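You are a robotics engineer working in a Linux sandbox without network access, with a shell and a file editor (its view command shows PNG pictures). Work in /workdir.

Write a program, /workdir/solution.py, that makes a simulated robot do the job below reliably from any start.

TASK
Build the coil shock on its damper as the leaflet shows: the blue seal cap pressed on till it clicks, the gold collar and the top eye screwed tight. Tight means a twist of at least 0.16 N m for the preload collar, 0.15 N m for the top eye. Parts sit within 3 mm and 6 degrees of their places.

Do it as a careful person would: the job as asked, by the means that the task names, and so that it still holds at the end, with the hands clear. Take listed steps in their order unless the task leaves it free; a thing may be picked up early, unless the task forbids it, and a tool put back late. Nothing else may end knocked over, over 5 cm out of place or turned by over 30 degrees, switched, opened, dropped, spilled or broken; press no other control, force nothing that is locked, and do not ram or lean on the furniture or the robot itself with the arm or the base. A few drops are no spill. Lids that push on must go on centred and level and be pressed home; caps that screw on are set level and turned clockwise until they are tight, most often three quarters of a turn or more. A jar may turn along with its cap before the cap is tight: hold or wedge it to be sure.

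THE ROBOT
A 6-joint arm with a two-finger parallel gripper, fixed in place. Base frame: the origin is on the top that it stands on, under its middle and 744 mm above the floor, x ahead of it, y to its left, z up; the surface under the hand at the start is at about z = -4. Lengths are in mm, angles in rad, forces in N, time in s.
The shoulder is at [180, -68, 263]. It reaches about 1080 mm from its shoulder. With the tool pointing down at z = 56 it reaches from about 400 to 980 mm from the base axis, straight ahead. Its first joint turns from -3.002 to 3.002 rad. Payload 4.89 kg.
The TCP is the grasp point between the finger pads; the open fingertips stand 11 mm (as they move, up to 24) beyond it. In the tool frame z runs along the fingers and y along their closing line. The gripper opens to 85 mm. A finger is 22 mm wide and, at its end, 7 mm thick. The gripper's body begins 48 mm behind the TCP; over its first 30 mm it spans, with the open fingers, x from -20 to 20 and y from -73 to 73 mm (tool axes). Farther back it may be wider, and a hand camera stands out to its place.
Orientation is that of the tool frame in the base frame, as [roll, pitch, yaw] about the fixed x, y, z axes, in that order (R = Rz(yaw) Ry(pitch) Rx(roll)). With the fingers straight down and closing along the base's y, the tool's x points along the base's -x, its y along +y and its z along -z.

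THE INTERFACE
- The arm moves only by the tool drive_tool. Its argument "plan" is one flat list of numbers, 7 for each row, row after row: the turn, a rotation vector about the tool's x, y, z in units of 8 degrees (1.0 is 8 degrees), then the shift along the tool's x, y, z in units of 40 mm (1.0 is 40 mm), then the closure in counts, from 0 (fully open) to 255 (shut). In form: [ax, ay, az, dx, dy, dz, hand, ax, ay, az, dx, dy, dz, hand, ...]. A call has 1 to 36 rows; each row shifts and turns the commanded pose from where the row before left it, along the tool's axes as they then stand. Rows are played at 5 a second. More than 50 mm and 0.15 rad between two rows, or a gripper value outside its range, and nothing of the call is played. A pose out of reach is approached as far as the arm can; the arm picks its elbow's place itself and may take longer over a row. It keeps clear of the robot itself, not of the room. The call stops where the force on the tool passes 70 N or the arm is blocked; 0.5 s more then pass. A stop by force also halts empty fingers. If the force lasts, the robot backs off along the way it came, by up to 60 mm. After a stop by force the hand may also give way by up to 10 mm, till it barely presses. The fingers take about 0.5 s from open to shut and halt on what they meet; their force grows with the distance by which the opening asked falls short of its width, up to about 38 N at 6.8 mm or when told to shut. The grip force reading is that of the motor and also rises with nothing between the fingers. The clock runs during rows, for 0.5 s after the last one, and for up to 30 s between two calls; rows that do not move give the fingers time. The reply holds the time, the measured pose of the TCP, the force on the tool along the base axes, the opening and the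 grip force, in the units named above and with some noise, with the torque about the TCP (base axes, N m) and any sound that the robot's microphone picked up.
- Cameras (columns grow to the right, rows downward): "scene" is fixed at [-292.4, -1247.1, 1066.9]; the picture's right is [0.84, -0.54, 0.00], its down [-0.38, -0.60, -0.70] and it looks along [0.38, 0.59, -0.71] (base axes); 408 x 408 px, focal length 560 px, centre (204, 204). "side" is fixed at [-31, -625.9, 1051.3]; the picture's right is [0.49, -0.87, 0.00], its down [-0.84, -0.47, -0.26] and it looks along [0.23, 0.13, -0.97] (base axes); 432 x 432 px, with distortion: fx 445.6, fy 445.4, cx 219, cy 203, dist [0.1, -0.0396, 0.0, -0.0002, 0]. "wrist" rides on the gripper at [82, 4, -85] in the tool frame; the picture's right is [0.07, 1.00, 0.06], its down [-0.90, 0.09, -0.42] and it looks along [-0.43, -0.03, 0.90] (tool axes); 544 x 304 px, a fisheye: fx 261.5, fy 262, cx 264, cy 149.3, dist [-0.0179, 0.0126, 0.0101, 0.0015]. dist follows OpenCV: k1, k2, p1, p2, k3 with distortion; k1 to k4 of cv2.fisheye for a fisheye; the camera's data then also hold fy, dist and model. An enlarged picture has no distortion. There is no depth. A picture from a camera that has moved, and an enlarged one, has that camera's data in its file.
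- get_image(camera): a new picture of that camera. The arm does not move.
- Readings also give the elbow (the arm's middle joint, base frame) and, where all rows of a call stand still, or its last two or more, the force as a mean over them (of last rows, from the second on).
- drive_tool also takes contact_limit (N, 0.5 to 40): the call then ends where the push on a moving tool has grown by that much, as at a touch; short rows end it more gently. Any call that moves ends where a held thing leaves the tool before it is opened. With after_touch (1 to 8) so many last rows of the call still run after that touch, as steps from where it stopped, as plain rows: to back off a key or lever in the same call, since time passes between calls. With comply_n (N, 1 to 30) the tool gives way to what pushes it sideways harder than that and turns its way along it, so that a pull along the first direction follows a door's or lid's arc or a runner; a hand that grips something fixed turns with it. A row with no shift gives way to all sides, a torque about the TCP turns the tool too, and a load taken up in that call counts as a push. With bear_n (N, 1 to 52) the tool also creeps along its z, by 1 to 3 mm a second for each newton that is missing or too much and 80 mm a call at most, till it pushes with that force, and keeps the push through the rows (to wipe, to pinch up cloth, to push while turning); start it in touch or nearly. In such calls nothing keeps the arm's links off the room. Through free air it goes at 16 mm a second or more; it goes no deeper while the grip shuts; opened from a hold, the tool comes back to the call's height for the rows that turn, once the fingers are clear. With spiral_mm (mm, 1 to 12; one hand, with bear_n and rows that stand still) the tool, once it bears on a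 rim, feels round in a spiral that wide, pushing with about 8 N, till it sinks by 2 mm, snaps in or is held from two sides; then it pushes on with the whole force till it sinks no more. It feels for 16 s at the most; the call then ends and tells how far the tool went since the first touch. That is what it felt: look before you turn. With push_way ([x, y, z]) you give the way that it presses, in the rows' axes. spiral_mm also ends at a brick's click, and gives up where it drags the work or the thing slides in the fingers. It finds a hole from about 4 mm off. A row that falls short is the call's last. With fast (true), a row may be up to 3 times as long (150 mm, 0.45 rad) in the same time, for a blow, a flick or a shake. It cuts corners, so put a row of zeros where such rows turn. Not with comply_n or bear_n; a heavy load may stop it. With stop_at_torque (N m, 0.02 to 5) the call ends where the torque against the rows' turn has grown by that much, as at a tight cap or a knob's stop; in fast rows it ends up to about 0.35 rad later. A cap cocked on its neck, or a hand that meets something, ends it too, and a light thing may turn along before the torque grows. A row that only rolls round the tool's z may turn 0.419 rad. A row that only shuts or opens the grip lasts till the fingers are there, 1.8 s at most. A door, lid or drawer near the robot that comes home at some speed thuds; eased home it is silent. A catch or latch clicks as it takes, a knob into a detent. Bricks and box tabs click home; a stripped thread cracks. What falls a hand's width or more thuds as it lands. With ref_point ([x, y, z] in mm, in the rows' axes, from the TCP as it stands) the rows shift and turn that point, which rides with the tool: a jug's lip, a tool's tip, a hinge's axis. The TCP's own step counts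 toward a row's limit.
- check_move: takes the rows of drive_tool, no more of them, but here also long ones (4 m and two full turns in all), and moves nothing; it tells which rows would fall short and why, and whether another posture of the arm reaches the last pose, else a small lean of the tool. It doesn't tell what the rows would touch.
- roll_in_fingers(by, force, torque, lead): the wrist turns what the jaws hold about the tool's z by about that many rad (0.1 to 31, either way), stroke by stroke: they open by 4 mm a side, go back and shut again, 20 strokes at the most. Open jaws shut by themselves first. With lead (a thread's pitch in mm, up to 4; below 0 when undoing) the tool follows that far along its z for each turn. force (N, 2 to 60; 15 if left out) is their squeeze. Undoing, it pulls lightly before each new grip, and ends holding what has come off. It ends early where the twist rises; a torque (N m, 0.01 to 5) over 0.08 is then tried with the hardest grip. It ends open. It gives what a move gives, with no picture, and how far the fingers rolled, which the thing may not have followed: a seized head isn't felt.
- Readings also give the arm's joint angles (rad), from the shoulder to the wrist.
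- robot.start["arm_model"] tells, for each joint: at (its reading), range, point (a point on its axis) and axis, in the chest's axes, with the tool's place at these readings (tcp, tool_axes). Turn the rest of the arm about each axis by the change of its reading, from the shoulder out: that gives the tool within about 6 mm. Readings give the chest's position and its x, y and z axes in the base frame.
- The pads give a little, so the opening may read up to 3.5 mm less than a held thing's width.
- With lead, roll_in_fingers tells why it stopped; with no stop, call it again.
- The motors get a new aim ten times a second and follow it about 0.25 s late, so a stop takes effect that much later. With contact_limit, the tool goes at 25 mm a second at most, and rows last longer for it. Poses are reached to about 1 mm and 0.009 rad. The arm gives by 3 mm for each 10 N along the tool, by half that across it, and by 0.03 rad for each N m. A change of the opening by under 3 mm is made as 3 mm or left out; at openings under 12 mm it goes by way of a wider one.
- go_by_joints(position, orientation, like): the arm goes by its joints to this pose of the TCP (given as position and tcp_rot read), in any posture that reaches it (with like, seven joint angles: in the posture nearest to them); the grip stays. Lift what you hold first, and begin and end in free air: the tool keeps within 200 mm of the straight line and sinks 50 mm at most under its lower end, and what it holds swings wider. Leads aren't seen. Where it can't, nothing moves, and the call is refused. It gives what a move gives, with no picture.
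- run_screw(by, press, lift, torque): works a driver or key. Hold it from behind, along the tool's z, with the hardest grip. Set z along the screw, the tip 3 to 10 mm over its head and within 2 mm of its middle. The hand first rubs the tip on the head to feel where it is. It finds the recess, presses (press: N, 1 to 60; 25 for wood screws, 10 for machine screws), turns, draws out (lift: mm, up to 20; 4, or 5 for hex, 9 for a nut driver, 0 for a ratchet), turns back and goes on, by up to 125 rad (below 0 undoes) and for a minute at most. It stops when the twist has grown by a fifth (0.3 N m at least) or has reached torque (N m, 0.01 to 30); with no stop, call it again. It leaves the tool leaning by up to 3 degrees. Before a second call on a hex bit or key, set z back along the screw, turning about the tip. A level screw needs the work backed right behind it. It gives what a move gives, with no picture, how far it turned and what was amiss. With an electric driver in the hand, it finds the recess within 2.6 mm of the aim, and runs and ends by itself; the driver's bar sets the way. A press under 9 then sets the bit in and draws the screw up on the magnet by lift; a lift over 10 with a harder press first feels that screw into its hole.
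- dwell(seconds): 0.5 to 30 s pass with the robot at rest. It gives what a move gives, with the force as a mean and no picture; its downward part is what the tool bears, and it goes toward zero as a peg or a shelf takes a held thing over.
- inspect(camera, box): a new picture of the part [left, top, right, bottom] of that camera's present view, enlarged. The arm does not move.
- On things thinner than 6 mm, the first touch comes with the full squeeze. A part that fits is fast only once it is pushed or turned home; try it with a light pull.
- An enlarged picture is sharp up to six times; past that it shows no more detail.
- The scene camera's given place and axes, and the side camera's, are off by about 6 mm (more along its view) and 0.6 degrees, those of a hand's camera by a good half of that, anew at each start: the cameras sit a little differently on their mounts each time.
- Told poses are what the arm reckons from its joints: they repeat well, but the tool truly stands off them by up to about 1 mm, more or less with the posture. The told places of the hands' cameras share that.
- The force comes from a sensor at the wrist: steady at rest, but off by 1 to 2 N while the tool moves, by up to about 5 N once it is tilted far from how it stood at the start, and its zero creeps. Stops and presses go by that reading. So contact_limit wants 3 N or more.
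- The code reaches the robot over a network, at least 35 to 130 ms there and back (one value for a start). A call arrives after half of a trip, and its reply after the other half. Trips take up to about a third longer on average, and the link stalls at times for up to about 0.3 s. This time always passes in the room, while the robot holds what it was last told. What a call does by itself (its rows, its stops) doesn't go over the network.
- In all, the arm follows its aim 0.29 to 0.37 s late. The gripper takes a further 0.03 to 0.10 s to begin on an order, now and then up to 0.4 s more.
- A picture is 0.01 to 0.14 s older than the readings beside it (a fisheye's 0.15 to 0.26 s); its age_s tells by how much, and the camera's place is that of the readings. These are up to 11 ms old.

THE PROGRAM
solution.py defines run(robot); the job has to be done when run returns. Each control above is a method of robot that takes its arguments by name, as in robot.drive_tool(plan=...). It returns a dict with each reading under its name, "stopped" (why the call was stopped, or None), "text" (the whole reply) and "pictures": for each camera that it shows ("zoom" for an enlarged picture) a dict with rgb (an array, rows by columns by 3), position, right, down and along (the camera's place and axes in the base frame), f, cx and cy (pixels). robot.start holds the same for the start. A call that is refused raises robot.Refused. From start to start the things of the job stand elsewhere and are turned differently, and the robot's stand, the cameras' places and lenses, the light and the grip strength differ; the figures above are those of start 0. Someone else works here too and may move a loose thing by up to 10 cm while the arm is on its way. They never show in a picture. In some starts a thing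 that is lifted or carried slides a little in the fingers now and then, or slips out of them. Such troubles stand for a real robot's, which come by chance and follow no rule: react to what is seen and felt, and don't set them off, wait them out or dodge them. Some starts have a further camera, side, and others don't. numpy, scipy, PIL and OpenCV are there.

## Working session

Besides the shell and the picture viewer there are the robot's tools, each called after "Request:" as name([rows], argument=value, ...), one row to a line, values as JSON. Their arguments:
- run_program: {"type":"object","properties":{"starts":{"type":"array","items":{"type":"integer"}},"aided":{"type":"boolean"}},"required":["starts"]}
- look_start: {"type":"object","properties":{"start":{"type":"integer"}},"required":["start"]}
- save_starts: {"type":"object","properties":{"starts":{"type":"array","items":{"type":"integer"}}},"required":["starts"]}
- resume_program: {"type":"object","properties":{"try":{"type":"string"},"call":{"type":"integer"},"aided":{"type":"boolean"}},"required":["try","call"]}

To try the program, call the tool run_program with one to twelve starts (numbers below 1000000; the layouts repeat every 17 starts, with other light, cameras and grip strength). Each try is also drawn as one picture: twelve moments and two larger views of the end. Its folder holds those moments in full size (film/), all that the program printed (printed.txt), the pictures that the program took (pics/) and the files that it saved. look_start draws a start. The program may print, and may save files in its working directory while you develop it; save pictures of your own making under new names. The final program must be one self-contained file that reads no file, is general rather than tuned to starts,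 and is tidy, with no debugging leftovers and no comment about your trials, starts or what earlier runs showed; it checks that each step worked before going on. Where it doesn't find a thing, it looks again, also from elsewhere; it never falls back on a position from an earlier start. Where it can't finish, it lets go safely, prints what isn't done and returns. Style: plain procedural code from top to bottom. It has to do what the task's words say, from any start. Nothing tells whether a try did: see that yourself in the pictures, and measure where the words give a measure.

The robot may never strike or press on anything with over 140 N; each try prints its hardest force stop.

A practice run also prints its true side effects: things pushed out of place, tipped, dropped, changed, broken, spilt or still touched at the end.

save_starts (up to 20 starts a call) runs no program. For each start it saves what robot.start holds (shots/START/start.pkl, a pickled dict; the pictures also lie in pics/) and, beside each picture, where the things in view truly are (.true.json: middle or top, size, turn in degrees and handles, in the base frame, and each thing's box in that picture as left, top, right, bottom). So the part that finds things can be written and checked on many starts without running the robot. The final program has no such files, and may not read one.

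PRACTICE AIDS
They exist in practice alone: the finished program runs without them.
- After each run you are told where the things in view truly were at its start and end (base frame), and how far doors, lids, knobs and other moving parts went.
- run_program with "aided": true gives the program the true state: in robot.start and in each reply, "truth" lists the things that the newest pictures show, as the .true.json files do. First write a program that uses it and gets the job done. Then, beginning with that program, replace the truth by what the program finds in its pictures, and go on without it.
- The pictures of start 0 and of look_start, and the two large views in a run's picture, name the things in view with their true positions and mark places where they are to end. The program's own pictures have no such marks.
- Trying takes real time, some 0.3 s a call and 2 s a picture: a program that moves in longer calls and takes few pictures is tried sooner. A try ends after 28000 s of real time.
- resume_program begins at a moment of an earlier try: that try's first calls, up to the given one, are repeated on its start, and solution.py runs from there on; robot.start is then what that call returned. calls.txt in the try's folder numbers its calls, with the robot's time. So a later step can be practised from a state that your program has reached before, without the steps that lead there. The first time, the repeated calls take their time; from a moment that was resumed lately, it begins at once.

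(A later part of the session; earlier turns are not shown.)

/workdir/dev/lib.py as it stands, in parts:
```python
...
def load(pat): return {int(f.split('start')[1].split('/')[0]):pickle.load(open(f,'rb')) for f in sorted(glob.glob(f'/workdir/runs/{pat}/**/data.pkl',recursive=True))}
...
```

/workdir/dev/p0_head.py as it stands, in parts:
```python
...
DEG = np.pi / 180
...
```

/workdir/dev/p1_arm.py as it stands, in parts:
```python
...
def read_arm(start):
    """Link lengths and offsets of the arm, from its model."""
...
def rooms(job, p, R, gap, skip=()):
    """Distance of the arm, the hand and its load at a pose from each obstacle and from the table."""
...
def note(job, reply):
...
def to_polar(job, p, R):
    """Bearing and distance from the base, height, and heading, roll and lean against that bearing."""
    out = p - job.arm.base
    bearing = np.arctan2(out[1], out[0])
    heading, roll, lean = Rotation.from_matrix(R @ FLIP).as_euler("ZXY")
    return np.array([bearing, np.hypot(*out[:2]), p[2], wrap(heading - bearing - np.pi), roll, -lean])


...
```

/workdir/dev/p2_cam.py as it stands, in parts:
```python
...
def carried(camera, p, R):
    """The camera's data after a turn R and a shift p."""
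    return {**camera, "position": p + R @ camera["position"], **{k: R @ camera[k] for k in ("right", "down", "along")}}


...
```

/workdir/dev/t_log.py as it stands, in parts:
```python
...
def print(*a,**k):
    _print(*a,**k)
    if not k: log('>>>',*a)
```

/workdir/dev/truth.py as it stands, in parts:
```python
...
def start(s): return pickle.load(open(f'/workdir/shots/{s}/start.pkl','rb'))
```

Request:
run_program(starts=[37,45,44,48,68,55,59,60,67,69,70,71], aided=true)

```text
start 37: the program ran to its end; ended at 1530 s after 1087 calls; force stops 0; side effects: none; picture: runs/034_start37/film.png
truly, at the start (base frame, mm): shock damper middle [171.0, 501.0, 89.0], turned 13.0 degrees; thrust washer middle [89.0, 345.0, 17.0], turned 94.0 degrees; spring seat middle [2.0, 753.0, 17.0], turned -51.0 degrees; bump washer middle [169.0, 759.0, 17.0], turned -83.0 degrees; bump stop middle [147.0, 375.0, 13.0], turned -131.0 degrees; dust sleeve middle [59.0, 781.0, 35.0], turned 126.0 degrees; coil spring middle [267.0, 229.0, 45.0], turned 53.0 degrees; spring retainer middle [36.0, 343.0, 6.0], turned -41.0 degrees; rebound ring middle [190.0, 618.0, 9.0], turned 168.0 degrees; preload collar middle [183.0, 694.0, 10.0], turned 116.0 degrees; seal cap middle [283.0, 372.0, 9.0], turned 70.0 degrees; top eye middle [69.0, 674.0, 13.0], turned 160.0 degrees; shock leaflet middle [-159.0, 464.0, 128.0], turned 103.0 degrees; spring board middle [179.0, 308.0, 7.0], turned 101.0 degrees; collar board middle [84.0, 702.0, 7.0], turned 92.0 degrees
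truly, at the end (base frame, mm): shock damper middle [160.0, 495.0, 89.0], turned 5.0 degrees; thrust washer middle [160.0, 495.0, 75.0], turned 143.0 degrees; spring seat middle [160.0, 495.0, 80.0], turned -109.0 degrees; bump washer middle [160.0, 495.0, 111.0], turned -32.0 degrees; bump stop middle [160.0, 496.0, 121.0], turned -64.0 degrees; dust sleeve middle [159.0, 495.0, 116.0], turned 109.0 degrees; coil spring middle [159.0, 495.0, 120.0], turned 91.0 degrees; spring retainer middle [160.0, 496.0, 161.0], turned 20.0 degrees; rebound ring middle [160.0, 496.0, 170.0], turned -141.0 degrees; preload collar middle [160.0, 495.0, 69.0], turned -119.0 degrees; seal cap middle [160.0, 495.0, 105.0], turned 80.0 degrees; top eye middle [160.0, 495.0, 192.0], turned 59.0 degrees; collar board middle [84.0, 702.0, 7.0], turned 92.0 degrees; spring board middle [179.0, 308.0, 7.0], turned 101.0 degrees; shock leaflet middle [-159.0, 464.0, 128.0], turned 103.0 degrees
Trouble: the fingers missed the rebound ring.
The coil shock is built.
t 1529.8 calls 1087 real 2154 cpu 82

start 45: the program ran to its end; ended at 1755 s after 1177 calls; force stops 0; side effects: none; picture: runs/034_start45/film.png
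truly, at the start (base frame, mm): shock damper middle [395.0, -360.0, 93.0], turned 8.0 degrees; thrust washer middle [490.0, -164.0, 17.0], turned -96.0 degrees; spring seat middle [551.0, -595.0, 17.0], turned -145.0 degrees; bump washer middle [383.0, -634.0, 17.0], turned 122.0 degrees; bump stop middle [392.0, -139.0, 13.0], turned -17.0 degrees; dust sleeve middle [570.0, -507.0, 36.0], turned -122.0 degrees; coil spring middle [338.0, -196.0, 47.0], turned 28.0 degrees; spring retainer middle [398.0, -218.0, 9.0], turned -81.0 degrees; rebound ring middle [440.0, -594.0, 9.0], turned -148.0 degrees; preload collar middle [420.0, -540.0, 10.0], turned -27.0 degrees; seal cap middle [338.0, -81.0, 9.0], turned 21.0 degrees; top eye middle [495.0, -454.0, 9.0], turned 132.0 degrees; shock leaflet middle [701.0, -265.0, 127.0], turned -84.0 degrees; spring board middle [399.0, -133.0, 7.0], turned -80.0 degrees
truly, at the end (base frame, mm): shock damper middle [394.0, -361.0, 93.0], turned 6.0 degrees; thrust washer middle [394.0, -360.0, 79.0], turned -85.0 degrees; spring seat middle [394.0, -360.0, 84.0], turned -66.0 degrees; bump washer middle [394.0, -360.0, 117.0], turned 89.0 degrees; bump stop middle [394.0, -360.0, 127.0], turned -46.0 degrees; dust sleeve middle [394.0, -360.0, 122.0], turned -126.0 degrees; coil spring middle [394.0, -360.0, 126.0], turned 27.0 degrees; spring retainer middle [394.0, -360.0, 169.0], turned -103.0 degrees; rebound ring middle [394.0, -360.0, 178.0], turned -153.0 degrees; preload collar middle [394.0, -361.0, 72.0], turned 106.0 degrees; seal cap middle [394.0, -361.0, 110.0], turned -7.0 degrees; top eye middle [394.0, -361.0, 202.0], turned 176.0 degrees; collar board middle [459.0, -568.0, 7.0], turned -77.0 degrees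; spring board middle [399.0, -133.0, 7.0], turned -80.0 degrees
Trouble: the spring retainer is not on its seat.
The coil shock is built.
t 1755.0 calls 1177 real 2539 cpu 111

start 44: the program ran to its end; ended at 1499 s after 1049 calls; force stops 0; side effects: none; picture: runs/034_start44/film.png
truly, at the start (base frame, mm): shock damper middle [285.0, -289.0, 98.0], turned -63.0 degrees; thrust washer middle [424.0, -93.0, 21.0], turned 125.0 degrees; spring seat middle [234.0, -442.0, 13.0], turned 65.0 degrees; bump washer middle [221.0, -545.0, 21.0], turned -87.0 degrees; bump stop middle [233.0, -192.0, 17.0], turned 171.0 degrees; dust sleeve middle [322.0, -586.0, 41.0], turned 93.0 degrees; coil spring middle [423.0, -7.0, 51.0], turned 56.0 degrees; spring retainer middle [286.0, -20.0, 13.0], turned -149.0 degrees; rebound ring middle [191.0, -512.0, 13.0], turned 91.0 degrees; preload collar middle [396.0, -551.0, 22.0], turned 52.0 degrees; seal cap middle [367.0, 21.0, 13.0], turned 89.0 degrees; top eye middle [353.0, -431.0, 18.0], turned 91.0 degrees; collar board middle [313.0, -500.0, 11.0], turned -92.0 degrees; shock leaflet middle [618.0, -271.0, 131.0], turned -91.0 degrees
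truly, at the end (base frame, mm): shock damper middle [285.0, -287.0, 98.0], turned -63.0 degrees; thrust washer middle [286.0, -287.0, 84.0], turned 136.0 degrees; spring seat middle [285.0, -286.0, 90.0], turned 89.0 degrees; bump washer middle [285.0, -286.0, 122.0], turned -44.0 degrees; bump stop middle [285.0, -286.0, 133.0], turned 105.0 degrees; dust sleeve middle [286.0, -286.0, 128.0], turned 106.0 degrees; coil spring middle [286.0, -286.0, 132.0], turned 15.0 degrees; spring retainer middle [285.0, -286.0, 175.0], turned 154.0 degrees; rebound ring middle [286.0, -287.0, 185.0], turned 101.0 degrees; preload collar middle [285.0, -287.0, 77.0], turned 140.0 degrees; seal cap middle [285.0, -287.0, 116.0], turned -26.0 degrees; top eye middle [285.0, -287.0, 209.0], turned 18.0 degrees; collar board middle [313.0, -500.0, 11.0], turned -92.0 degrees; spring board middle [328.0, -73.0, 11.0], turned -72.0 degrees; shock leaflet middle [618.0, -271.0, 131.0], turned -91.0 degrees
The coil shock is built.
t 1499.4 calls 1049 real 2053 cpu 103

start 48: the program ran to its end; ended at 1760 s after 1252 calls; force stops 0; side effects: none; picture: runs/034_start48/film.png
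truly, at the start (base frame, mm): shock damper middle [136.0, -519.0, 87.0], turned -16.0 degrees; thrust washer middle [294.0, -379.0, 13.0], turned 79.0 degrees; spring seat middle [59.0, -819.0, 4.0], turned 7.0 degrees; bump washer middle [70.0, -767.0, 13.0], turned -109.0 degrees; bump stop middle [145.0, -324.0, 9.0], turned -144.0 degrees; dust sleeve middle [199.0, -627.0, 31.0], turned 172.0 degrees; coil spring middle [238.0, -227.0, 41.0], turned -3.0 degrees; spring retainer middle [223.0, -408.0, 4.0], turned -28.0 degrees; rebound ring middle [54.0, -685.0, 4.0], turned 85.0 degrees; preload collar middle [245.0, -777.0, 13.0], turned 175.0 degrees; seal cap middle [341.0, -239.0, 5.0], turned -161.0 degrees; top eye middle [129.0, -830.0, 6.0], turned 28.0 degrees; collar board middle [163.0, -719.0, 3.0], turned -93.0 degrees
truly, at the end (base frame, mm): shock damper middle [144.0, -518.0, 87.0], turned -20.0 degrees; thrust washer middle [144.0, -518.0, 73.0], turned 62.0 degrees; spring seat middle [144.0, -517.0, 78.0], turned 98.0 degrees; bump washer middle [144.0, -518.0, 110.0], turned -29.0 degrees; bump stop middle [144.0, -518.0, 120.0], turned -170.0 degrees; dust sleeve middle [144.0, -518.0, 115.0], turned 163.0 degrees; coil spring middle [144.0, -518.0, 118.0], turned -36.0 degrees; spring retainer middle [144.0, -518.0, 160.0], turned -56.0 degrees; rebound ring middle [143.0, -517.0, 170.0], turned 91.0 degrees; preload collar middle [144.0, -518.0, 66.0], turned 152.0 degrees; seal cap middle [144.0, -518.0, 104.0], turned 171.0 degrees; top eye middle [144.0, -518.0, 193.0], turned -37.0 degrees; collar board middle [163.0, -719.0, 3.0], turned -93.0 degrees; shock leaflet middle [526.0, -532.0, 124.0], turned -102.0 degrees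; spring board middle [220.0, -312.0, 3.0], turned -100.0 degrees
Trouble: the fingers missed the spring retainer on the damper.
Trouble: the fingers missed the spring retainer on the damper.
Trouble: the fingers missed the spring retainer on the damper.
Trouble: the fingers missed the spring retainer on the damper.
The coil shock is built.
t 1760.0 calls 1252 real 2532 cpu 93

start 68: the program ran to its end; ended at 1617 s after 1072 calls; force stops 0; side effects: none; picture: runs/034_start68/film.png
truly, at the start (base frame, mm): shock damper middle [215.0, -451.0, 89.0], turned 175.0 degrees; thrust washer middle [354.0, -357.0, 17.0], turned -104.0 degrees; spring seat middle [311.0, -749.0, 17.0], turned -48.0 degrees; bump washer middle [145.0, -740.0, 17.0], turned 99.0 degrees; bump stop middle [396.0, -422.0, 9.0], turned 38.0 degrees; dust sleeve middle [303.0, -620.0, 36.0], turned 52.0 degrees; coil spring middle [292.0, -231.0, 45.0], turned -177.0 degrees; spring retainer middle [300.0, -347.0, 9.0], turned -177.0 degrees; rebound ring middle [219.0, -275.0, 9.0], turned -123.0 degrees; preload collar middle [248.0, -620.0, 10.0], turned 1.0 degrees; seal cap middle [109.0, -730.0, 10.0], turned -2.0 degrees; top eye middle [166.0, -622.0, 14.0], turned 29.0 degrees; collar board middle [233.0, -697.0, 8.0], turned -93.0 degrees; shock leaflet middle [567.0, -488.0, 129.0], turned -102.0 degrees; spring board middle [281.0, -298.0, 8.0], turned -98.0 degrees
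truly, at the end (base frame, mm): shock damper middle [217.0, -450.0, 89.0], turned 173.0 degrees; thrust washer middle [217.0, -450.0, 75.0], turned 0.0 degrees; spring seat middle [216.0, -450.0, 81.0], turned 20.0 degrees; bump washer middle [217.0, -450.0, 111.0], turned 46.0 degrees; bump stop middle [217.0, -450.0, 121.0], turned -122.0 degrees; dust sleeve middle [217.0, -450.0, 116.0], turned 52.0 degrees; coil spring middle [216.0, -450.0, 120.0], turned 154.0 degrees; spring retainer middle [217.0, -450.0, 160.0], turned 145.0 degrees; rebound ring middle [216.0, -451.0, 169.0], turned -142.0 degrees; preload collar middle [217.0, -450.0, 69.0], turned -72.0 degrees; seal cap middle [217.0, -450.0, 105.0], turned -49.0 degrees; top eye middle [217.0, -450.0, 191.0], turned 62.0 degrees; collar board middle [233.0, -697.0, 8.0], turned -93.0 degrees; spring board middle [281.0, -298.0, 8.0], turned -98.0 degrees; shock leaflet middle [567.0, -488.0, 129.0], turned -102.0 degrees
Trouble: the fingers missed the spring retainer on the damper.
The coil shock is built.
t 1616.9 calls 1072 real 2425 cpu 95

start 55: the program ran to its end; ended at 1447 s after 998 calls; force stops 0; side effects: none; picture: runs/034_start55/film.png
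truly, at the start (base frame, mm): shock damper middle [291.0, 554.0, 91.0], turned -151.0 degrees; thrust washer middle [160.0, 337.0, 13.0], turned 97.0 degrees; spring seat middle [120.0, 779.0, 14.0], turned -44.0 degrees; bump washer middle [264.0, 846.0, 14.0], turned -70.0 degrees; bump stop middle [221.0, 232.0, 11.0], turned -98.0 degrees; dust sleeve middle [109.0, 654.0, 25.0], turned 141.0 degrees; coil spring middle [307.0, 157.0, 36.0], turned 63.0 degrees; spring retainer middle [265.0, 361.0, 6.0], turned 120.0 degrees; rebound ring middle [210.0, 771.0, 6.0], turned 99.0 degrees; preload collar middle [213.0, 853.0, 7.0], turned 60.0 degrees; seal cap middle [360.0, 371.0, 3.0], turned 98.0 degrees; top eye middle [328.0, 752.0, 11.0], turned -96.0 degrees; spring board middle [234.0, 312.0, 5.0], turned 97.0 degrees; shock leaflet middle [-48.0, 412.0, 126.0], turned 100.0 degrees
truly, at the end (base frame, mm): shock damper middle [290.0, 559.0, 91.0], turned -152.0 degrees; thrust washer middle [290.0, 559.0, 77.0], turned 40.0 degrees; spring seat middle [290.0, 559.0, 82.0], turned -18.0 degrees; bump washer middle [290.0, 559.0, 114.0], turned 177.0 degrees; bump stop middle [290.0, 559.0, 125.0], turned -89.0 degrees; dust sleeve middle [290.0, 559.0, 119.0], turned 81.0 degrees; coil spring middle [290.0, 559.0, 123.0], turned 104.0 degrees; spring retainer middle [291.0, 559.0, 166.0], turned 118.0 degrees; rebound ring middle [290.0, 559.0, 175.0], turned 85.0 degrees; preload collar middle [290.0, 559.0, 70.0], turned -11.0 degrees; seal cap middle [290.0, 559.0, 108.0], turned -39.0 degrees; top eye middle [290.0, 559.0, 199.0], turned -75.0 degrees; spring board middle [234.0, 312.0, 5.0], turned 97.0 degrees; shock leaflet middle [-42.0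, 413.0, 126.0], turned 100.0 degrees; collar board middle [210.0, 769.0, 5.0], turned 116.0 degrees
Trouble: the dust sleeve left the fingers.
The coil shock is built.
t 1447.0 calls 998 real 2026 cpu 93

start 59: the program ran to its end; ended at 2181 s after 1898 calls; force stops 0; side effects: none; picture: runs/034_start59/film.png
truly, at the start (base frame, mm): shock damper middle [253.0, -465.0, 92.0], turned 122.0 degrees; thrust washer middle [363.0, -325.0, 21.0], turned 69.0 degrees; spring seat middle [393.0, -740.0, 20.0], turned 124.0 degrees; bump washer middle [241.0, -723.0, 21.0], turned 107.0 degrees; bump stop middle [346.0, -237.0, 17.0], turned -72.0 degrees; dust sleeve middle [336.0, -786.0, 39.0], turned 14.0 degrees; coil spring middle [486.0, -165.0, 22.0], turned 100.0 degrees; spring retainer middle [197.0, -246.0, 12.0], turned -156.0 degrees; rebound ring middle [369.0, -783.0, 12.0], turned -50.0 degrees; preload collar middle [255.0, -583.0, 13.0], turned -31.0 degrees; seal cap middle [368.0, -182.0, 13.0], turned -67.0 degrees; top eye middle [345.0, -600.0, 17.0], turned 53.0 degrees; shock leaflet middle [586.0, -433.0, 131.0], turned -90.0 degrees; spring board middle [296.0, -264.0, 11.0], turned -96.0 degrees; wiping cloth middle [303.0, 27.0, 19.0], its own corners [[333.0, 56.0, -1.0], [379.0, -17.0, -1.0], [233.0, -36.0, 0.0], [255.0, 149.0, -1.0]], 29% lying open
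truly, at the end (base frame, mm): shock damper middle [254.0, -463.0, 92.0], turned 121.0 degrees; thrust washer middle [254.0, -463.0, 79.0], turned 65.0 degrees; spring seat middle [254.0, -463.0, 84.0], turned 4.0 degrees; bump washer middle [254.0, -463.0, 115.0], turned 179.0 degrees; bump stop middle [255.0, -463.0, 125.0], turned -91.0 degrees; dust sleeve middle [255.0, -463.0, 120.0], turned -32.0 degrees; coil spring middle [254.0, -464.0, 123.0], turned 38.0 degrees; spring retainer middle [255.0, -463.0, 164.0], turned -179.0 degrees; rebound ring middle [254.0, -462.0, 173.0], turned -39.0 degrees; preload collar middle [254.0, -463.0, 72.0], turned 137.0 degrees; seal cap middle [254.0, -463.0, 109.0], turned -30.0 degrees; top eye middle [254.0, -463.0, 196.0], turned 55.0 degrees; collar board middle [326.0, -678.0, 11.0], turned -97.0 degrees; spring board middle [296.0, -264.0, 11.0], turned -96.0 degrees
Trouble: the thrust washer sat fast on its peg.
The coil shock is built.
t 2180.6 calls 1898 real 2870 cpu 120

start 60: the program ran to its end; ended at 1735 s after 1123 calls; force stops 0; side effects: none; picture: runs/034_start60/film.png
truly, at the start (base frame, mm): shock damper middle [232.0, -490.0, 99.0], turned 62.0 degrees; thrust washer middle [317.0, -339.0, 19.0], turned -108.0 degrees; spring seat middle [286.0, -288.0, 12.0], turned -141.0 degrees; bump washer middle [190.0, -761.0, 19.0], turned -63.0 degrees; bump stop middle [309.0, -234.0, 16.0], turned 127.0 degrees; dust sleeve middle [144.0, -609.0, 40.0], turned 87.0 degrees; coil spring middle [265.0, -202.0, 51.0], turned 41.0 degrees; spring retainer middle [269.0, -712.0, 12.0], turned 85.0 degrees; rebound ring middle [359.0, -814.0, 3.0], turned 44.0 degrees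; preload collar middle [343.0, -725.0, 20.0], turned -139.0 degrees; seal cap middle [196.0, -316.0, 12.0], turned 124.0 degrees; top eye middle [203.0, -789.0, 17.0], turned 154.0 degrees; shock leaflet middle [533.0, -430.0, 131.0], turned -85.0 degrees; spring board middle [240.0, -287.0, 10.0], turned -89.0 degrees
truly, at the end (base frame, mm): shock damper middle [233.0, -487.0, 99.0], turned 61.0 degrees; thrust washer middle [234.0, -488.0, 84.0], turned -137.0 degrees; spring seat middle [234.0, -487.0, 90.0], turned -172.0 degrees; bump washer middle [233.0, -488.0, 123.0], turned 86.0 degrees; bump stop middle [233.0, -487.0, 134.0], turned 126.0 degrees; dust sleeve middle [234.0, -487.0, 128.0], turned 98.0 degrees; coil spring middle [235.0, -487.0, 132.0], turned 10.0 degrees; spring retainer middle [234.0, -487.0, 176.0], turned 70.0 degrees; rebound ring middle [233.0, -487.0, 186.0], turned -40.0 degrees; preload collar middle [233.0, -487.0, 77.0], turned 112.0 degrees; seal cap middle [233.0, -487.0, 117.0], turned 163.0 degrees; top eye middle [233.0, -487.0, 210.0], turned -125.0 degrees; collar board middle [258.0, -689.0, 10.0], turned -77.0 degrees; spring board middle [240.0, -287.0, 10.0], turned -89.0 degrees; shock leaflet middle [533.0, -430.0, 131.0], turned -85.0 degrees
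Trouble: the preload collar left the fingers.
Trouble: the fingers met something beside the top eye.
The coil shock is built.
t 1734.9 calls 1123 real 2496 cpu 115

start 67: the program ran to its end; ended at 1704 s after 1160 calls; force stops 1, the hardest at 98 N; side effects: none; picture: runs/034_start67/film.png
truly, at the start (base frame, mm): shock damper middle [192.0, -404.0, 95.0], turned -97.0 degrees; thrust washer middle [353.0, -266.0, 20.0], turned -107.0 degrees; spring seat middle [261.0, -694.0, 20.0], turned 33.0 degrees; bump washer middle [108.0, -676.0, 20.0], turned -107.0 degrees; bump stop middle [365.0, -120.0, 17.0], turned -164.0 degrees; dust sleeve middle [126.0, -567.0, 40.0], turned -24.0 degrees; coil spring middle [303.0, -168.0, 50.0], turned 172.0 degrees; spring retainer middle [358.0, -338.0, 5.0], turned 58.0 degrees; rebound ring middle [85.0, -491.0, 4.0], turned 89.0 degrees; preload collar middle [166.0, -725.0, 13.0], turned -158.0 degrees; seal cap middle [397.0, -130.0, 13.0], turned -12.0 degrees; top eye middle [276.0, -605.0, 17.0], turned 86.0 degrees
truly, at the end (base frame, mm): shock damper middle [194.0, -402.0, 95.0], turned -101.0 degrees; thrust washer middle [195.0, -402.0, 81.0], turned -103.0 degrees; spring seat middle [194.0, -402.0, 87.0], turned -25.0 degrees; bump washer middle [194.0, -402.0, 118.0], turned -62.0 degrees; bump stop middle [194.0, -402.0, 129.0], turned 83.0 degrees; dust sleeve middle [194.0, -402.0, 123.0], turned -5.0 degrees; coil spring middle [194.0, -401.0, 127.0], turned 137.0 degrees; spring retainer middle [194.0, -402.0, 169.0], turned 102.0 degrees; rebound ring middle [194.0, -401.0, 178.0], turned 97.0 degrees; preload collar middle [194.0, -402.0, 75.0], turned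 148.0 degrees; seal cap middle [194.0, -402.0, 112.0], turned -36.0 degrees; top eye middle [194.0, -402.0, 202.0], turned 151.0 degrees; collar board middle [192.0, -635.0, 11.0], turned -96.0 degrees; shock leaflet middle [521.0, -412.0, 132.0], turned -94.0 degrees; spring board middle [285.0, -205.0, 11.0], turned -99.0 degrees
Trouble: the damper was not found.
Trouble: the arm was stopped on its way.
Trouble: the preload collar left the fingers.
Trouble: the coil spring left the fingers.
Trouble: the coil spring left the fingers.
Trouble: the fingers met something beside the spring retainer.
Trouble: the top eye left the fingers.
The coil shock is built.
t 1704.0 calls 1160 real 2302 cpu 126

start 69: the program ran to its end; ended at 1440 s after 957 calls; force stops 0; side effects: none; picture: runs/034_start69/film.png
truly, at the start (base frame, mm): shock damper middle [250.0, -472.0, 83.0], turned 80.0 degrees; thrust washer middle [392.0, -318.0, 15.0], turned -90.0 degrees; spring seat middle [346.0, -745.0, 14.0], turned -80.0 degrees; bump washer middle [189.0, -754.0, 15.0], turned -100.0 degrees; bump stop middle [211.0, -213.0, 10.0], turned -108.0 degrees; dust sleeve middle [408.0, -682.0, 22.0], turned 2.0 degrees; coil spring middle [414.0, -187.0, 41.0], turned 17.0 degrees; spring retainer middle [305.0, -281.0, 5.0], turned 120.0 degrees; rebound ring middle [300.0, -631.0, 5.0], turned -97.0 degrees; preload collar middle [187.0, -706.0, 6.0], turned -45.0 degrees; seal cap middle [277.0, -166.0, 6.0], turned -18.0 degrees; top eye middle [315.0, -693.0, 10.0], turned -110.0 degrees; spring board middle [321.0, -263.0, 4.0], turned -96.0 degrees
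truly, at the end (base frame, mm): shock damper middle [252.0, -469.0, 83.0], turned 77.0 degrees; thrust washer middle [253.0, -469.0, 70.0], turned -101.0 degrees; spring seat middle [252.0, -469.0, 75.0], turned 4.0 degrees; bump washer middle [252.0, -469.0, 106.0], turned -142.0 degrees; bump stop middle [253.0, -469.0, 115.0], turned -121.0 degrees; dust sleeve middle [252.0, -469.0, 110.0], turned 3.0 degrees; coil spring middle [252.0, -469.0, 114.0], turned -26.0 degrees; spring retainer middle [252.0, -469.0, 154.0], turned 92.0 degrees; rebound ring middle [252.0, -469.0, 163.0], turned -99.0 degrees; preload collar middle [252.0, -469.0, 64.0], turned -59.0 degrees; seal cap middle [252.0, -469.0, 100.0], turned -30.0 degrees; top eye middle [252.0, -469.0, 185.0], turned 138.0 degrees; collar board middle [268.0, -700.0, 4.0], turned -87.0 degrees; spring board middle [321.0, -263.0, 4.0], turned -96.0 degrees
The coil shock is built.
t 1439.5 calls 957 real 2016 cpu 99

start 70: the program ran to its end; ended at 1469 s after 999 calls; force stops 0; side effects: none; picture: runs/034_start70/film.png
truly, at the start (base frame, mm): shock damper middle [414.0, -389.0, 93.0], turned -99.0 degrees; thrust washer middle [483.0, -185.0, 24.0], turned 103.0 degrees; spring seat middle [396.0, -255.0, 14.0], turned 141.0 degrees; bump washer middle [385.0, -650.0, 24.0], turned 67.0 degrees; bump stop middle [495.0, -232.0, 19.0], turned -177.0 degrees; dust sleeve middle [555.0, -557.0, 40.0], turned 161.0 degrees; coil spring middle [477.0, -73.0, 50.0], turned 132.0 degrees; spring retainer middle [432.0, -594.0, 14.0], turned -31.0 degrees; rebound ring middle [414.0, -702.0, 14.0], turned 93.0 degrees; preload collar middle [546.0, -660.0, 24.0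], turned 17.0 degrees; seal cap middle [312.0, -188.0, 15.0], turned -66.0 degrees; top eye middle [388.0, -544.0, 19.0], turned -122.0 degrees; spring board middle [393.0, -154.0, 13.0], turned -75.0 degrees; shock leaflet middle [717.0, -272.0, 133.0], turned -77.0 degrees
truly, at the end (base frame, mm): shock damper middle [415.0, -386.0, 93.0], turned -101.0 degrees; thrust washer middle [415.0, -386.0, 79.0], turned 96.0 degrees; spring seat middle [415.0, -386.0, 84.0], turned 102.0 degrees; bump washer middle [415.0, -386.0, 115.0], turned 24.0 degrees; bump stop middle [415.0, -386.0, 125.0], turned -151.0 degrees; dust sleeve middle [415.0, -386.0, 120.0], turned 163.0 degrees; coil spring middle [415.0, -386.0, 123.0], turned 98.0 degrees; spring retainer middle [416.0, -386.0, 164.0], turned -19.0 degrees; rebound ring middle [415.0, -386.0, 173.0], turned 104.0 degrees; preload collar middle [415.0, -386.0, 73.0], turned -29.0 degrees; seal cap middle [415.0, -386.0, 109.0], turned -84.0 degrees; top eye middle [415.0, -386.0, 195.0], turned -39.0 degrees; shock leaflet middle [717.0, -272.0, 133.0], turned -77.0 degrees; collar board middle [471.0, -601.0, 13.0], turned -94.0 degrees; spring board middle [393.0, -154.0, 13.0], turned -75.0 degrees
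Trouble: the thrust washer sat fast on its peg.
The coil shock is built.
t 1468.6 calls 999 real 2202 cpu 83

start 71: the program ran to its end; ended at 1500 s after 986 calls; force stops 0; side effects: none; picture: runs/034_start71/film.png
truly, at the start (base frame, mm): shock damper middle [171.0, 501.0, 89.0], turned 13.0 degrees; thrust washer middle [89.0, 345.0, 17.0], turned 94.0 degrees; spring seat middle [2.0, 753.0, 17.0], turned -51.0 degrees; bump washer middle [169.0, 759.0, 17.0], turned -83.0 degrees; bump stop middle [147.0, 375.0, 13.0], turned -131.0 degrees; dust sleeve middle [59.0, 781.0, 35.0], turned 126.0 degrees; coil spring middle [267.0, 229.0, 45.0], turned 53.0 degrees; spring retainer middle [36.0, 343.0, 6.0], turned -41.0 degrees; rebound ring middle [190.0, 618.0, 9.0], turned 168.0 degrees; preload collar middle [183.0, 694.0, 10.0], turned 116.0 degrees; seal cap middle [283.0, 372.0, 9.0], turned 70.0 degrees; top eye middle [69.0, 674.0, 13.0], turned 160.0 degrees; shock leaflet middle [-159.0, 464.0, 128.0], turned 103.0 degrees; collar board middle [84.0, 702.0, 7.0], turned 92.0 degrees; teal club shirt middle [-78.0, 976.0, 30.0], its own corners (two of the hem, then the upper outer ends) [[-131.0, 938.0, -4.0], [-92.0, 996.0, -4.0], [27.0, 988.0, -4.0], [-46.0, 943.0, -4.0]], the middle of its top edge [-58.0, 958.0, 72.0], 17% lying open
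truly, at the end (base frame, mm): shock damper middle [170.0, 501.0, 89.0], turned 11.0 degrees; thrust washer middle [170.0, 501.0, 75.0], turned 146.0 degrees; spring seat middle [170.0, 501.0, 80.0], turned -122.0 degrees; bump washer middle [170.0, 501.0, 111.0], turned -31.0 degrees; bump stop middle [169.0, 501.0, 121.0], turned -70.0 degrees; dust sleeve middle [170.0, 501.0, 116.0], turned 112.0 degrees; coil spring middle [170.0, 501.0, 120.0], turned 84.0 degrees; spring retainer middle [170.0, 501.0, 161.0], turned 23.0 degrees; rebound ring middle [170.0, 502.0, 170.0], turned 160.0 degrees; preload collar middle [170.0, 501.0, 69.0], turned -124.0 degrees; seal cap middle [170.0, 501.0, 105.0], turned 90.0 degrees; top eye middle [170.0, 501.0, 192.0], turned 63.0 degrees; collar board middle [84.0, 702.0, 7.0], turned 92.0 degrees; spring board middle [179.0, 308.0, 7.0], turned 101.0 degrees; shock leaflet middle [-159.0, 464.0, 128.0], turned 103.0 degrees
The coil shock is built.
t 1499.5 calls 986 real 2104 cpu 110
```

```bash
cd /workdir; awk '/INSTALL 0/{exit} {print}' runs/034_start67/log.txt | grep -v " is \| mark " | sed 's/  */ /g' | cut -c1-230 | head -50
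```

```text
 0 #0 find_stand [ 188. -404.1 -4. ] -> [None []] 
 0 #0 find_stand [ 188. -404.1 -4. ] -> [None []] 
 0 #0 find_stand [ 476. -540.1 -4. ] -> [None []] 
 0 #0 find_stand [ 196. -412.1 -4. ] -> [None []] 
 0 #0 find_stand [ 196. -412.1 -4. ] -> [None []] 
 0 #0 find_stand [ 60. -550.1 0. ] -> [None []] 
 0 #0 find_stand [ 335. -476.4 0. ] -> [None []] 
 0 #0 find_stand [ 536.3 -275.1 0. ] -> [None []] 
 0 #0 find_stand [610. -0.1 0. ] -> [None []] 
 0 #0 find_stand [536.3 274.9 0. ] -> [None []] 
 0 #0 find_stand [335. 476.2 0. ] -> [None []] 
 0 #0 find_stand [ 60. 549.9 0. ] -> [None []] 
 0 #0 >>> Trouble: the damper was not found.
 0 #0 free_hand {
 2 #1 } free_hand -> None head 115 lean 0 gap 85.2
 2 #1 find_stand [ 188. -404.1 -4. ] -> [None []] 
 2 #1 find_stand [ 188. -404.1 -4. ] -> [None []] 
 2 #1 find_stand [ 476. -540.1 -4. ] -> [None []] 
 2 #1 find_stand [ 196. -412.1 -4. ] -> [None []] 
 2 #1 find_stand [ 196. -412.1 -4. ] -> [None []] 
 2 #1 find_stand [ 60. -550.1 0. ] -> [None []] 
 2 #1 find_stand [ 335. -476.4 0. ] -> [None []] 
 2 #1 find_stand [ 536.3 -275.1 0. ] -> [None []] 
 2 #1 find_stand [610. -0.1 0. ] -> [None []] 
 10 #3 ! stopped in row 35: the force on the tool passed its limit at 98 N (the readings are from a [ 610.6 -401.2 405.1] [-0.4, -1.3, -0.7] 85.2
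 10 #3 >>> Trouble: the arm was stopped on its way.
 10 #3 free_hand {
 11 #4 } free_hand -> None head 49 lean 8 gap 85.2
 23 #13 find_stand [ 188. -404.1 -4. ] -> [[ 188. -396.1 -4. ] [pic pic pic]] 
 23 #13 find_leaflet [pic pic pic] -> [[ 433.5 -384.7] [ 1. -0.]] 
 27 #18 fit calibrate_camera <[ 6.4 -1. -5.1] ax[0.0, -0.0, 1.0] score=0.97 f001>
 27 #18 calibrate_camera -> True 
 27 #19 fit measure_damper <[ 191.7 -405.6 2.3] ax[0.0, 0.0, 1.0] score=0.75 f002>
 31 #22 fit measure_damper <[ 192.8 -405. 2.5] ax[0.0, 0.0, 1.0] score=0.77 f003>
 33 #25 fit measure_damper <[ 192.8 -404.4 2. ] ax[0.0, 0.0, 1.0] score=0.79 f004>
 33 #25 measure_damper [ 188. -396.1 -4. ] -> <[ 191.7 -404.9 0. ] ax[0.0, 0.0, 1.0] score=0.74> 
 33 #25 find_damper -> None [ 191.7 -404.9 0. ] scale 1.0384 h 192.1 {'name': 'shock damper', 'centre': [192.0, -404.0, 95.0], 'size': [123.0, 92.0, 192.0], 'yaw': -97.0, 'tilt': 0, 'foot_top_z': [-1.0, 191.0]}
 56 #49 search coil spring [pic pic pic] {
 56 #49 examine coil spring [ 300.7 -169.9 42. ] {
 60 #52 } examine -> <[ 301.6 -168.1 47.1] ax[0.0, 0.0, 1.0] score=0.76 merit=0.87 f005> TRUE [303.0, -168.0, 50.0] yaw 172.0 tilt 0
 60 #52 } search -> <[ 301.6 -168.1 47.1] ax[0.0, 0.0, 1.0] score=0.76 merit=0.87 f005> head -22 lean 42 gap 85.2
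 60 #52 search dust sleeve [pic pic pic] {
 60 #52 examine dust sleeve [ 126.7 -565.9 31.9] {
 69 #55 } examine -> <[ 123.7 -566.6 40.1] ax[0.0, 0.0, 1.0] score=0.90 merit=1.03 f008> TRUE [126.0, -567.0, 40.0] yaw -24.0 tilt 0
 69 #55 } search -> <[ 123.7 -566.6 40.1] ax[0.0, 0.0, 1.0] score=0.90 merit=1.03 f008> head 0 lean 42 gap 85.2
 69 #55 search seal cap [pic pic pic] {
 69 #55 examine seal cap [ 396.7 -130.9 16.6] {
 80 #58 } examine -> <[ 396.4 -130.9 13.1] ax[-0.0, 0.0, 1.0] score=0.88 merit=1.02 f010> TRUE [397.0, -130.0, 13.0] yaw -12.0 tilt 0
 80 #58 } search -> <[ 396.4 -130.9 13.1] ax[-0.0, 0.0, 1.0] score=0.88 merit=1.02 f010> head -1 lean -0 gap 85.2
 80 #58 search spring retainer [pic pic pic] {
```

View /workdir/runs/034_start67/film.png

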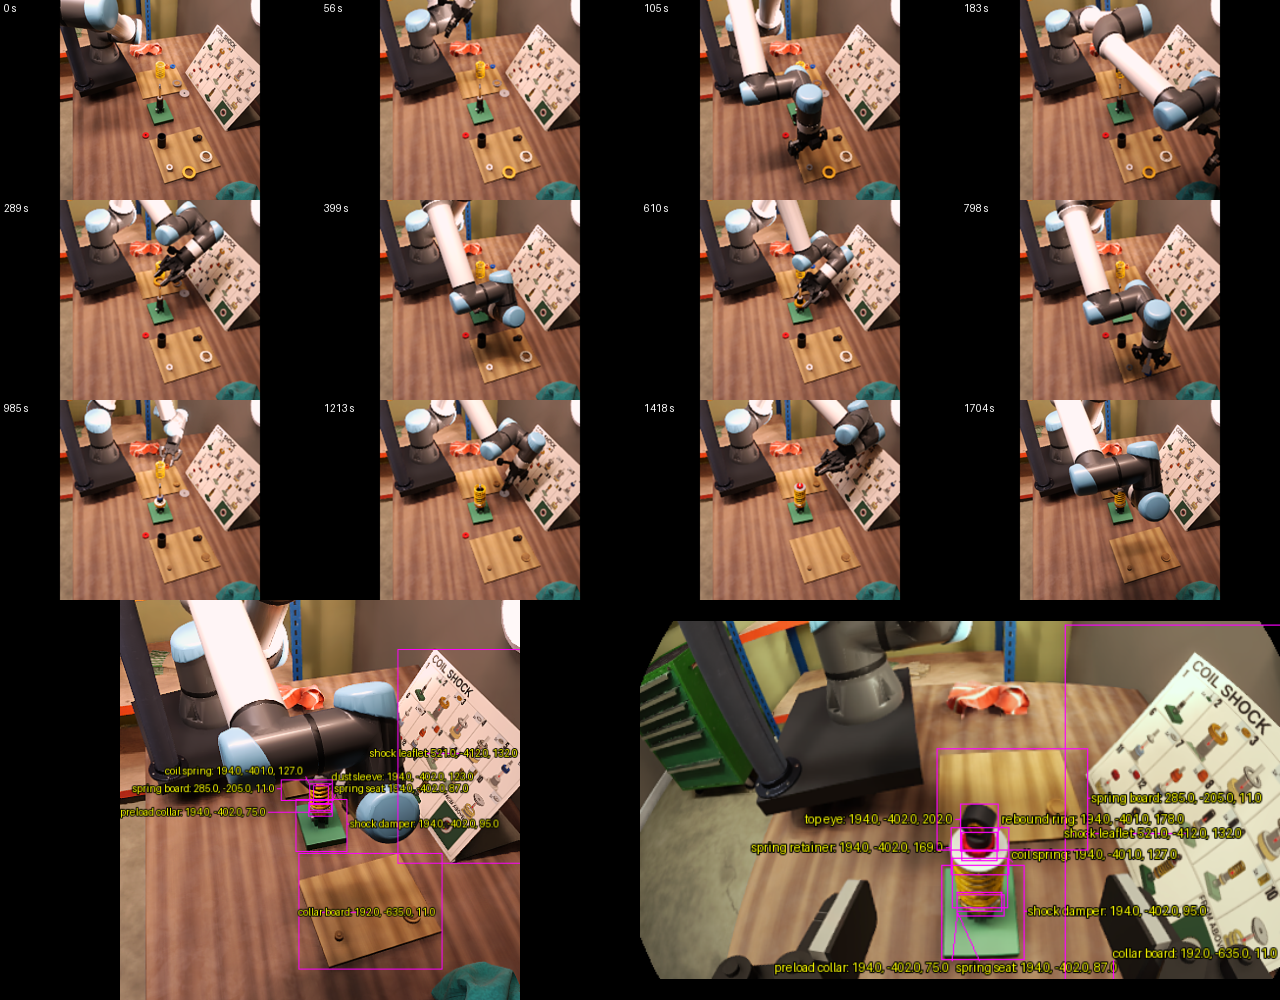

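Request:
save_starts(starts=[67])

```text
shots/67: start.pkl, pics/000_scene.true.json, pics/000_wrist.true.json, pics/000_side.true.json
```

```bash
cd /workdir; cat > /tmp/t2.py <<'EOF'
exec(open('/workdir/dev/lib.py').read())
def fresh(s):
    st=pickle.load(open(f'/workdir/shots/{s}/start.pkl','rb'))
    job = SimpleNamespace(robot=None, arm=read_arm(st), closure=0.0, load=[], done=[], clicked=False, berth=0,
                          table=-4.0, scale=1.1, damper=np.zeros(3), leaflet=None, places={}, posts={"pegs": []})
    note(job, st); job.mount = job.told_mount = carried(st["pictures"]["wrist"], -job.R.T @ job.p, job.R.T)
    job.posts["unseen"] = [[0, 0, 2000, job.table + 100]]
    return job,st
if __name__=='__main__':
  for s in sorted((int(x) for x in os.listdir('/workdir/shots')),key=lambda s:(s%17,s)):
    job,st=fresh(s); q=to_polar(job,job.p,job.R)
    print(s%17,s,job.p,'bear %.0f r %.0f head %.0f'%(q[0]/DEG,q[1],q[3]/DEG),rooms(job,job.p,job.R,job.gap),np.round(st['joint angles'],2))
EOF
python3 /tmp/t2.py
```

```text
0 0 [-210.7 -747.   232.9] bear -110 r 795 head 110 [-14.06 126.18 388.47 253.18] [-2.09  0.79  0.    1.01  1.8   1.57 -2.09]
0 17 [-284.8 -721.5  443.1] bear -116 r 800 head 115 [-inf] [-2.18  0.87  0.    0.3   1.18  1.57 -2.18]
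1 1 [ 232.9 -599.9  303.7] bear -74 r 624 head 74 [ 59.49 197.14 361.53 324.14] [-1.51  0.33  0.    1.56  1.88  1.57 -1.51]
1 18 [ 223.9 -443.2  348.5] bear -70 r 472 head 70 [ 60.23 241.85 279.12 368.84] [-1.5  -0.06  0.    1.88  1.82  1.57 -1.5 ]
2 2 [ 589.6 -193.   257. ] bear -20 r 564 head 20 [160.59 150.44 395.29 277.44] [-0.59  0.23  0.    1.81  2.04  1.57 -0.59]
2 19 [ 431.7 -227.2  307.8] bear -31 r 436 head 32 [130.21 201.15 320.83 328.15] [-0.86 -0.13  0.    2.05  1.92  1.57 -0.86]
3 3 [-114.1  626.3  301.4] bear 105 r 650 head -105 [258.81 194.75 478.4  321.74] [1.63 0.39 0.   1.48 1.86 1.57 1.63]
3 20 [203.4 421.5 354.5] bear 71 r 445 head -71 [ 68.82 247.91 342.62 374.91] [ 0.94 -0.14  0.    1.93  1.8   1.57  0.94]
4 4 [617.6 216.9 317.1] bear 21 r 599 head -21 [217.92 210.54 462.3  337.54] [0.14 0.26 0.   1.61 1.87 1.57 0.14]
4 21 [116.4 636.6 349.4] bear 85 r 639 head -85 [258.84 242.76 490.76 369.76] [1.27 0.34 0.   1.42 1.76 1.57 1.27]
5 5 [-220.2 -744.3  231.7] bear -111 r 795 head 111 [-15.06 125.03 387.17 252.03] [-2.1   0.79  0.    1.01  1.8   1.57 -2.1 ]
5 22 [ 425.3 -207.7  350.3] bear -30 r 420 head 30 [130.63 243.58 343.07 370.58] [-0.84 -0.2   0.    1.99  1.8   1.57 -0.84]
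6 6 [ 484.5 -222.9  274.2] bear -28 r 480 head 28 [133.16 167.65 329.51 294.65] [-0.77  0.02  0.    2.    2.02  1.57 -0.76]
6 23 [ -50.5 -558.2  290.4] bear -101 r 569 head 101 [-38.9  183.7  313.27 310.7 ] [-2.    0.21  0.    1.74  1.95  1.57 -2.  ]
7 7 [ 305.5 -309.9  349.7] bear -52 r 395 head 51 [ 98.02 243.1  267.71 370.11] [-1.25 -0.27  0.    2.05  1.78  1.57 -1.24]
7 24 [ -30.8 -560.   326.2] bear -99 r 567 head 99 [-30.07 219.51 335.85 346.51] [-1.97  0.18  0.    1.68  1.86  1.57 -1.97]
8 8 [  -7.7 -574.4  310.3] bear -97 r 578 head 97 [-21.77 203.65 337.82 330.64] [-1.92  0.22  0.    1.68  1.9   1.57 -1.92]
8 25 [ 397.8 -299.9  333.1] bear -42 r 452 head 42 [119.46 226.41 311.39 353.41] [-1.03 -0.1   0.    1.96  1.86  1.57 -1.03]
8 999999 [ 409.2 -443.9  267.7] bear -52 r 565 head 52 [109.18 161.09 318.14 288.09] [-1.14  0.22  0.    1.79  2.01  1.57 -1.14]
9 9 [ 546.3 -265.   361. ] bear -29 r 554 head 29 [136.43 254.34 434.6  381.35] [-0.74  0.13  0.    1.65  1.78  1.57 -0.74]
9 26 [  53.2 -625.2  316.9] bear -91 r 625 head 91 [  4.9  210.23 383.95 337.24] [-1.8   0.32  0.    1.53  1.85  1.57 -1.8 ]
10 10 [ 608.2 -125.1  333.7] bear -13 r 562 head 13 [156.25 227.1  455.26 354.1 ] [-0.47  0.16  0.    1.68  1.85  1.57 -0.47]
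10 27 [ 290.2 -339.6  327.4] bear -56 r 410 head 56 [ 89.85 220.74 244.86 347.75] [-1.31 -0.21  0.    2.06  1.85  1.57 -1.3 ]
10 777777 [ 355.4 -354.5  337.8] bear -50 r 462 head 50 [106.93 231.1  292.72 358.1 ] [-1.17 -0.08  0.    1.93  1.85  1.57 -1.17]
11 11 [ 517.8 -259.9  342.6] bear -30 r 526 head 30 [132.82 236.   403.91 363.  ] [-0.77  0.07  0.    1.76  1.84  1.57 -0.77]
11 28 [472.5 -80.4 349.1] bear -11 r 420 head 11 [131.02 242.4  375.63 369.4 ] [-0.52 -0.2   0.    2.    1.8   1.57 -0.52]
12 12 [ 413.4 -194.5  357.7] bear -29 r 403 head 29 [130.82 250.98 339.58 377.98] [-0.84 -0.25  0.    2.01  1.76  1.57 -0.84]
12 29 [ 410.  -309.5  284. ] bear -42 r 467 head 42 [120.77 177.4  290.01 304.4 ] [-1.02 -0.02  0.    2.02  2.    1.57 -1.01]
13 13 [  83.8 -490.7  310.9] bear -87 r 491 head 87 [  4.19 204.22 273.87 331.22] [-1.8   0.01  0.    1.91  1.92  1.57 -1.8 ]
13 30 [  62.9 -459.7  264.3] bear -90 r 460 head 90 [ -7.92 157.62 219.27 284.62] [-1.86 -0.02  0.    2.07  2.05  1.57 -1.86]
13 500000 [564.5 -19.5 354.3] bear -2 r 505 head 2 [135.33 247.72 441.55 374.72] [-0.31  0.01  0.    1.79  1.8   1.57 -0.31]
14 14 [  53.2 -605.4  264.6] bear -91 r 605 head 91 [  2.89 157.95 341.36 284.94] [-1.8   0.32  0.    1.67  1.99  1.57 -1.8 ]
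14 31 [ 135.8 -421.5  339.9] bear -80 r 428 head 80 [ 22.68 233.25 254.56 360.25] [-1.71 -0.17  0.    2.    1.83  1.57 -1.71]
15 15 [602.2 -45.  357.3] bear -5 r 544 head 5 [151.81 250.67 472.05 377.67] [-0.33  0.11  0.    1.68  1.79  1.57 -0.33]
15 32 [ 459.9 -103.5  357. ] bear -14 r 413 head 14 [133.04 250.35 373.47 377.35] [-0.58 -0.22  0.    2.    1.77  1.57 -0.58]
16 16 [ 436.  -177.8  288.5] bear -25 r 416 head 25 [132.79 181.84 309.8  308.85] [-0.77 -0.16  0.    2.13  1.97  1.57 -0.77]
16 33 [ 336.3 -385.4  354.3] bear -54 r 474 head 54 [ 99.71 247.68 302.4  374.69] [-1.24 -0.06  0.    1.87  1.81  1.57 -1.24]
16 67 [-282.9 -722.1  446.2] bear -115 r 799 head 115 [-inf] [-2.18  0.88  0.    0.28  1.16  1.57 -2.18]
```

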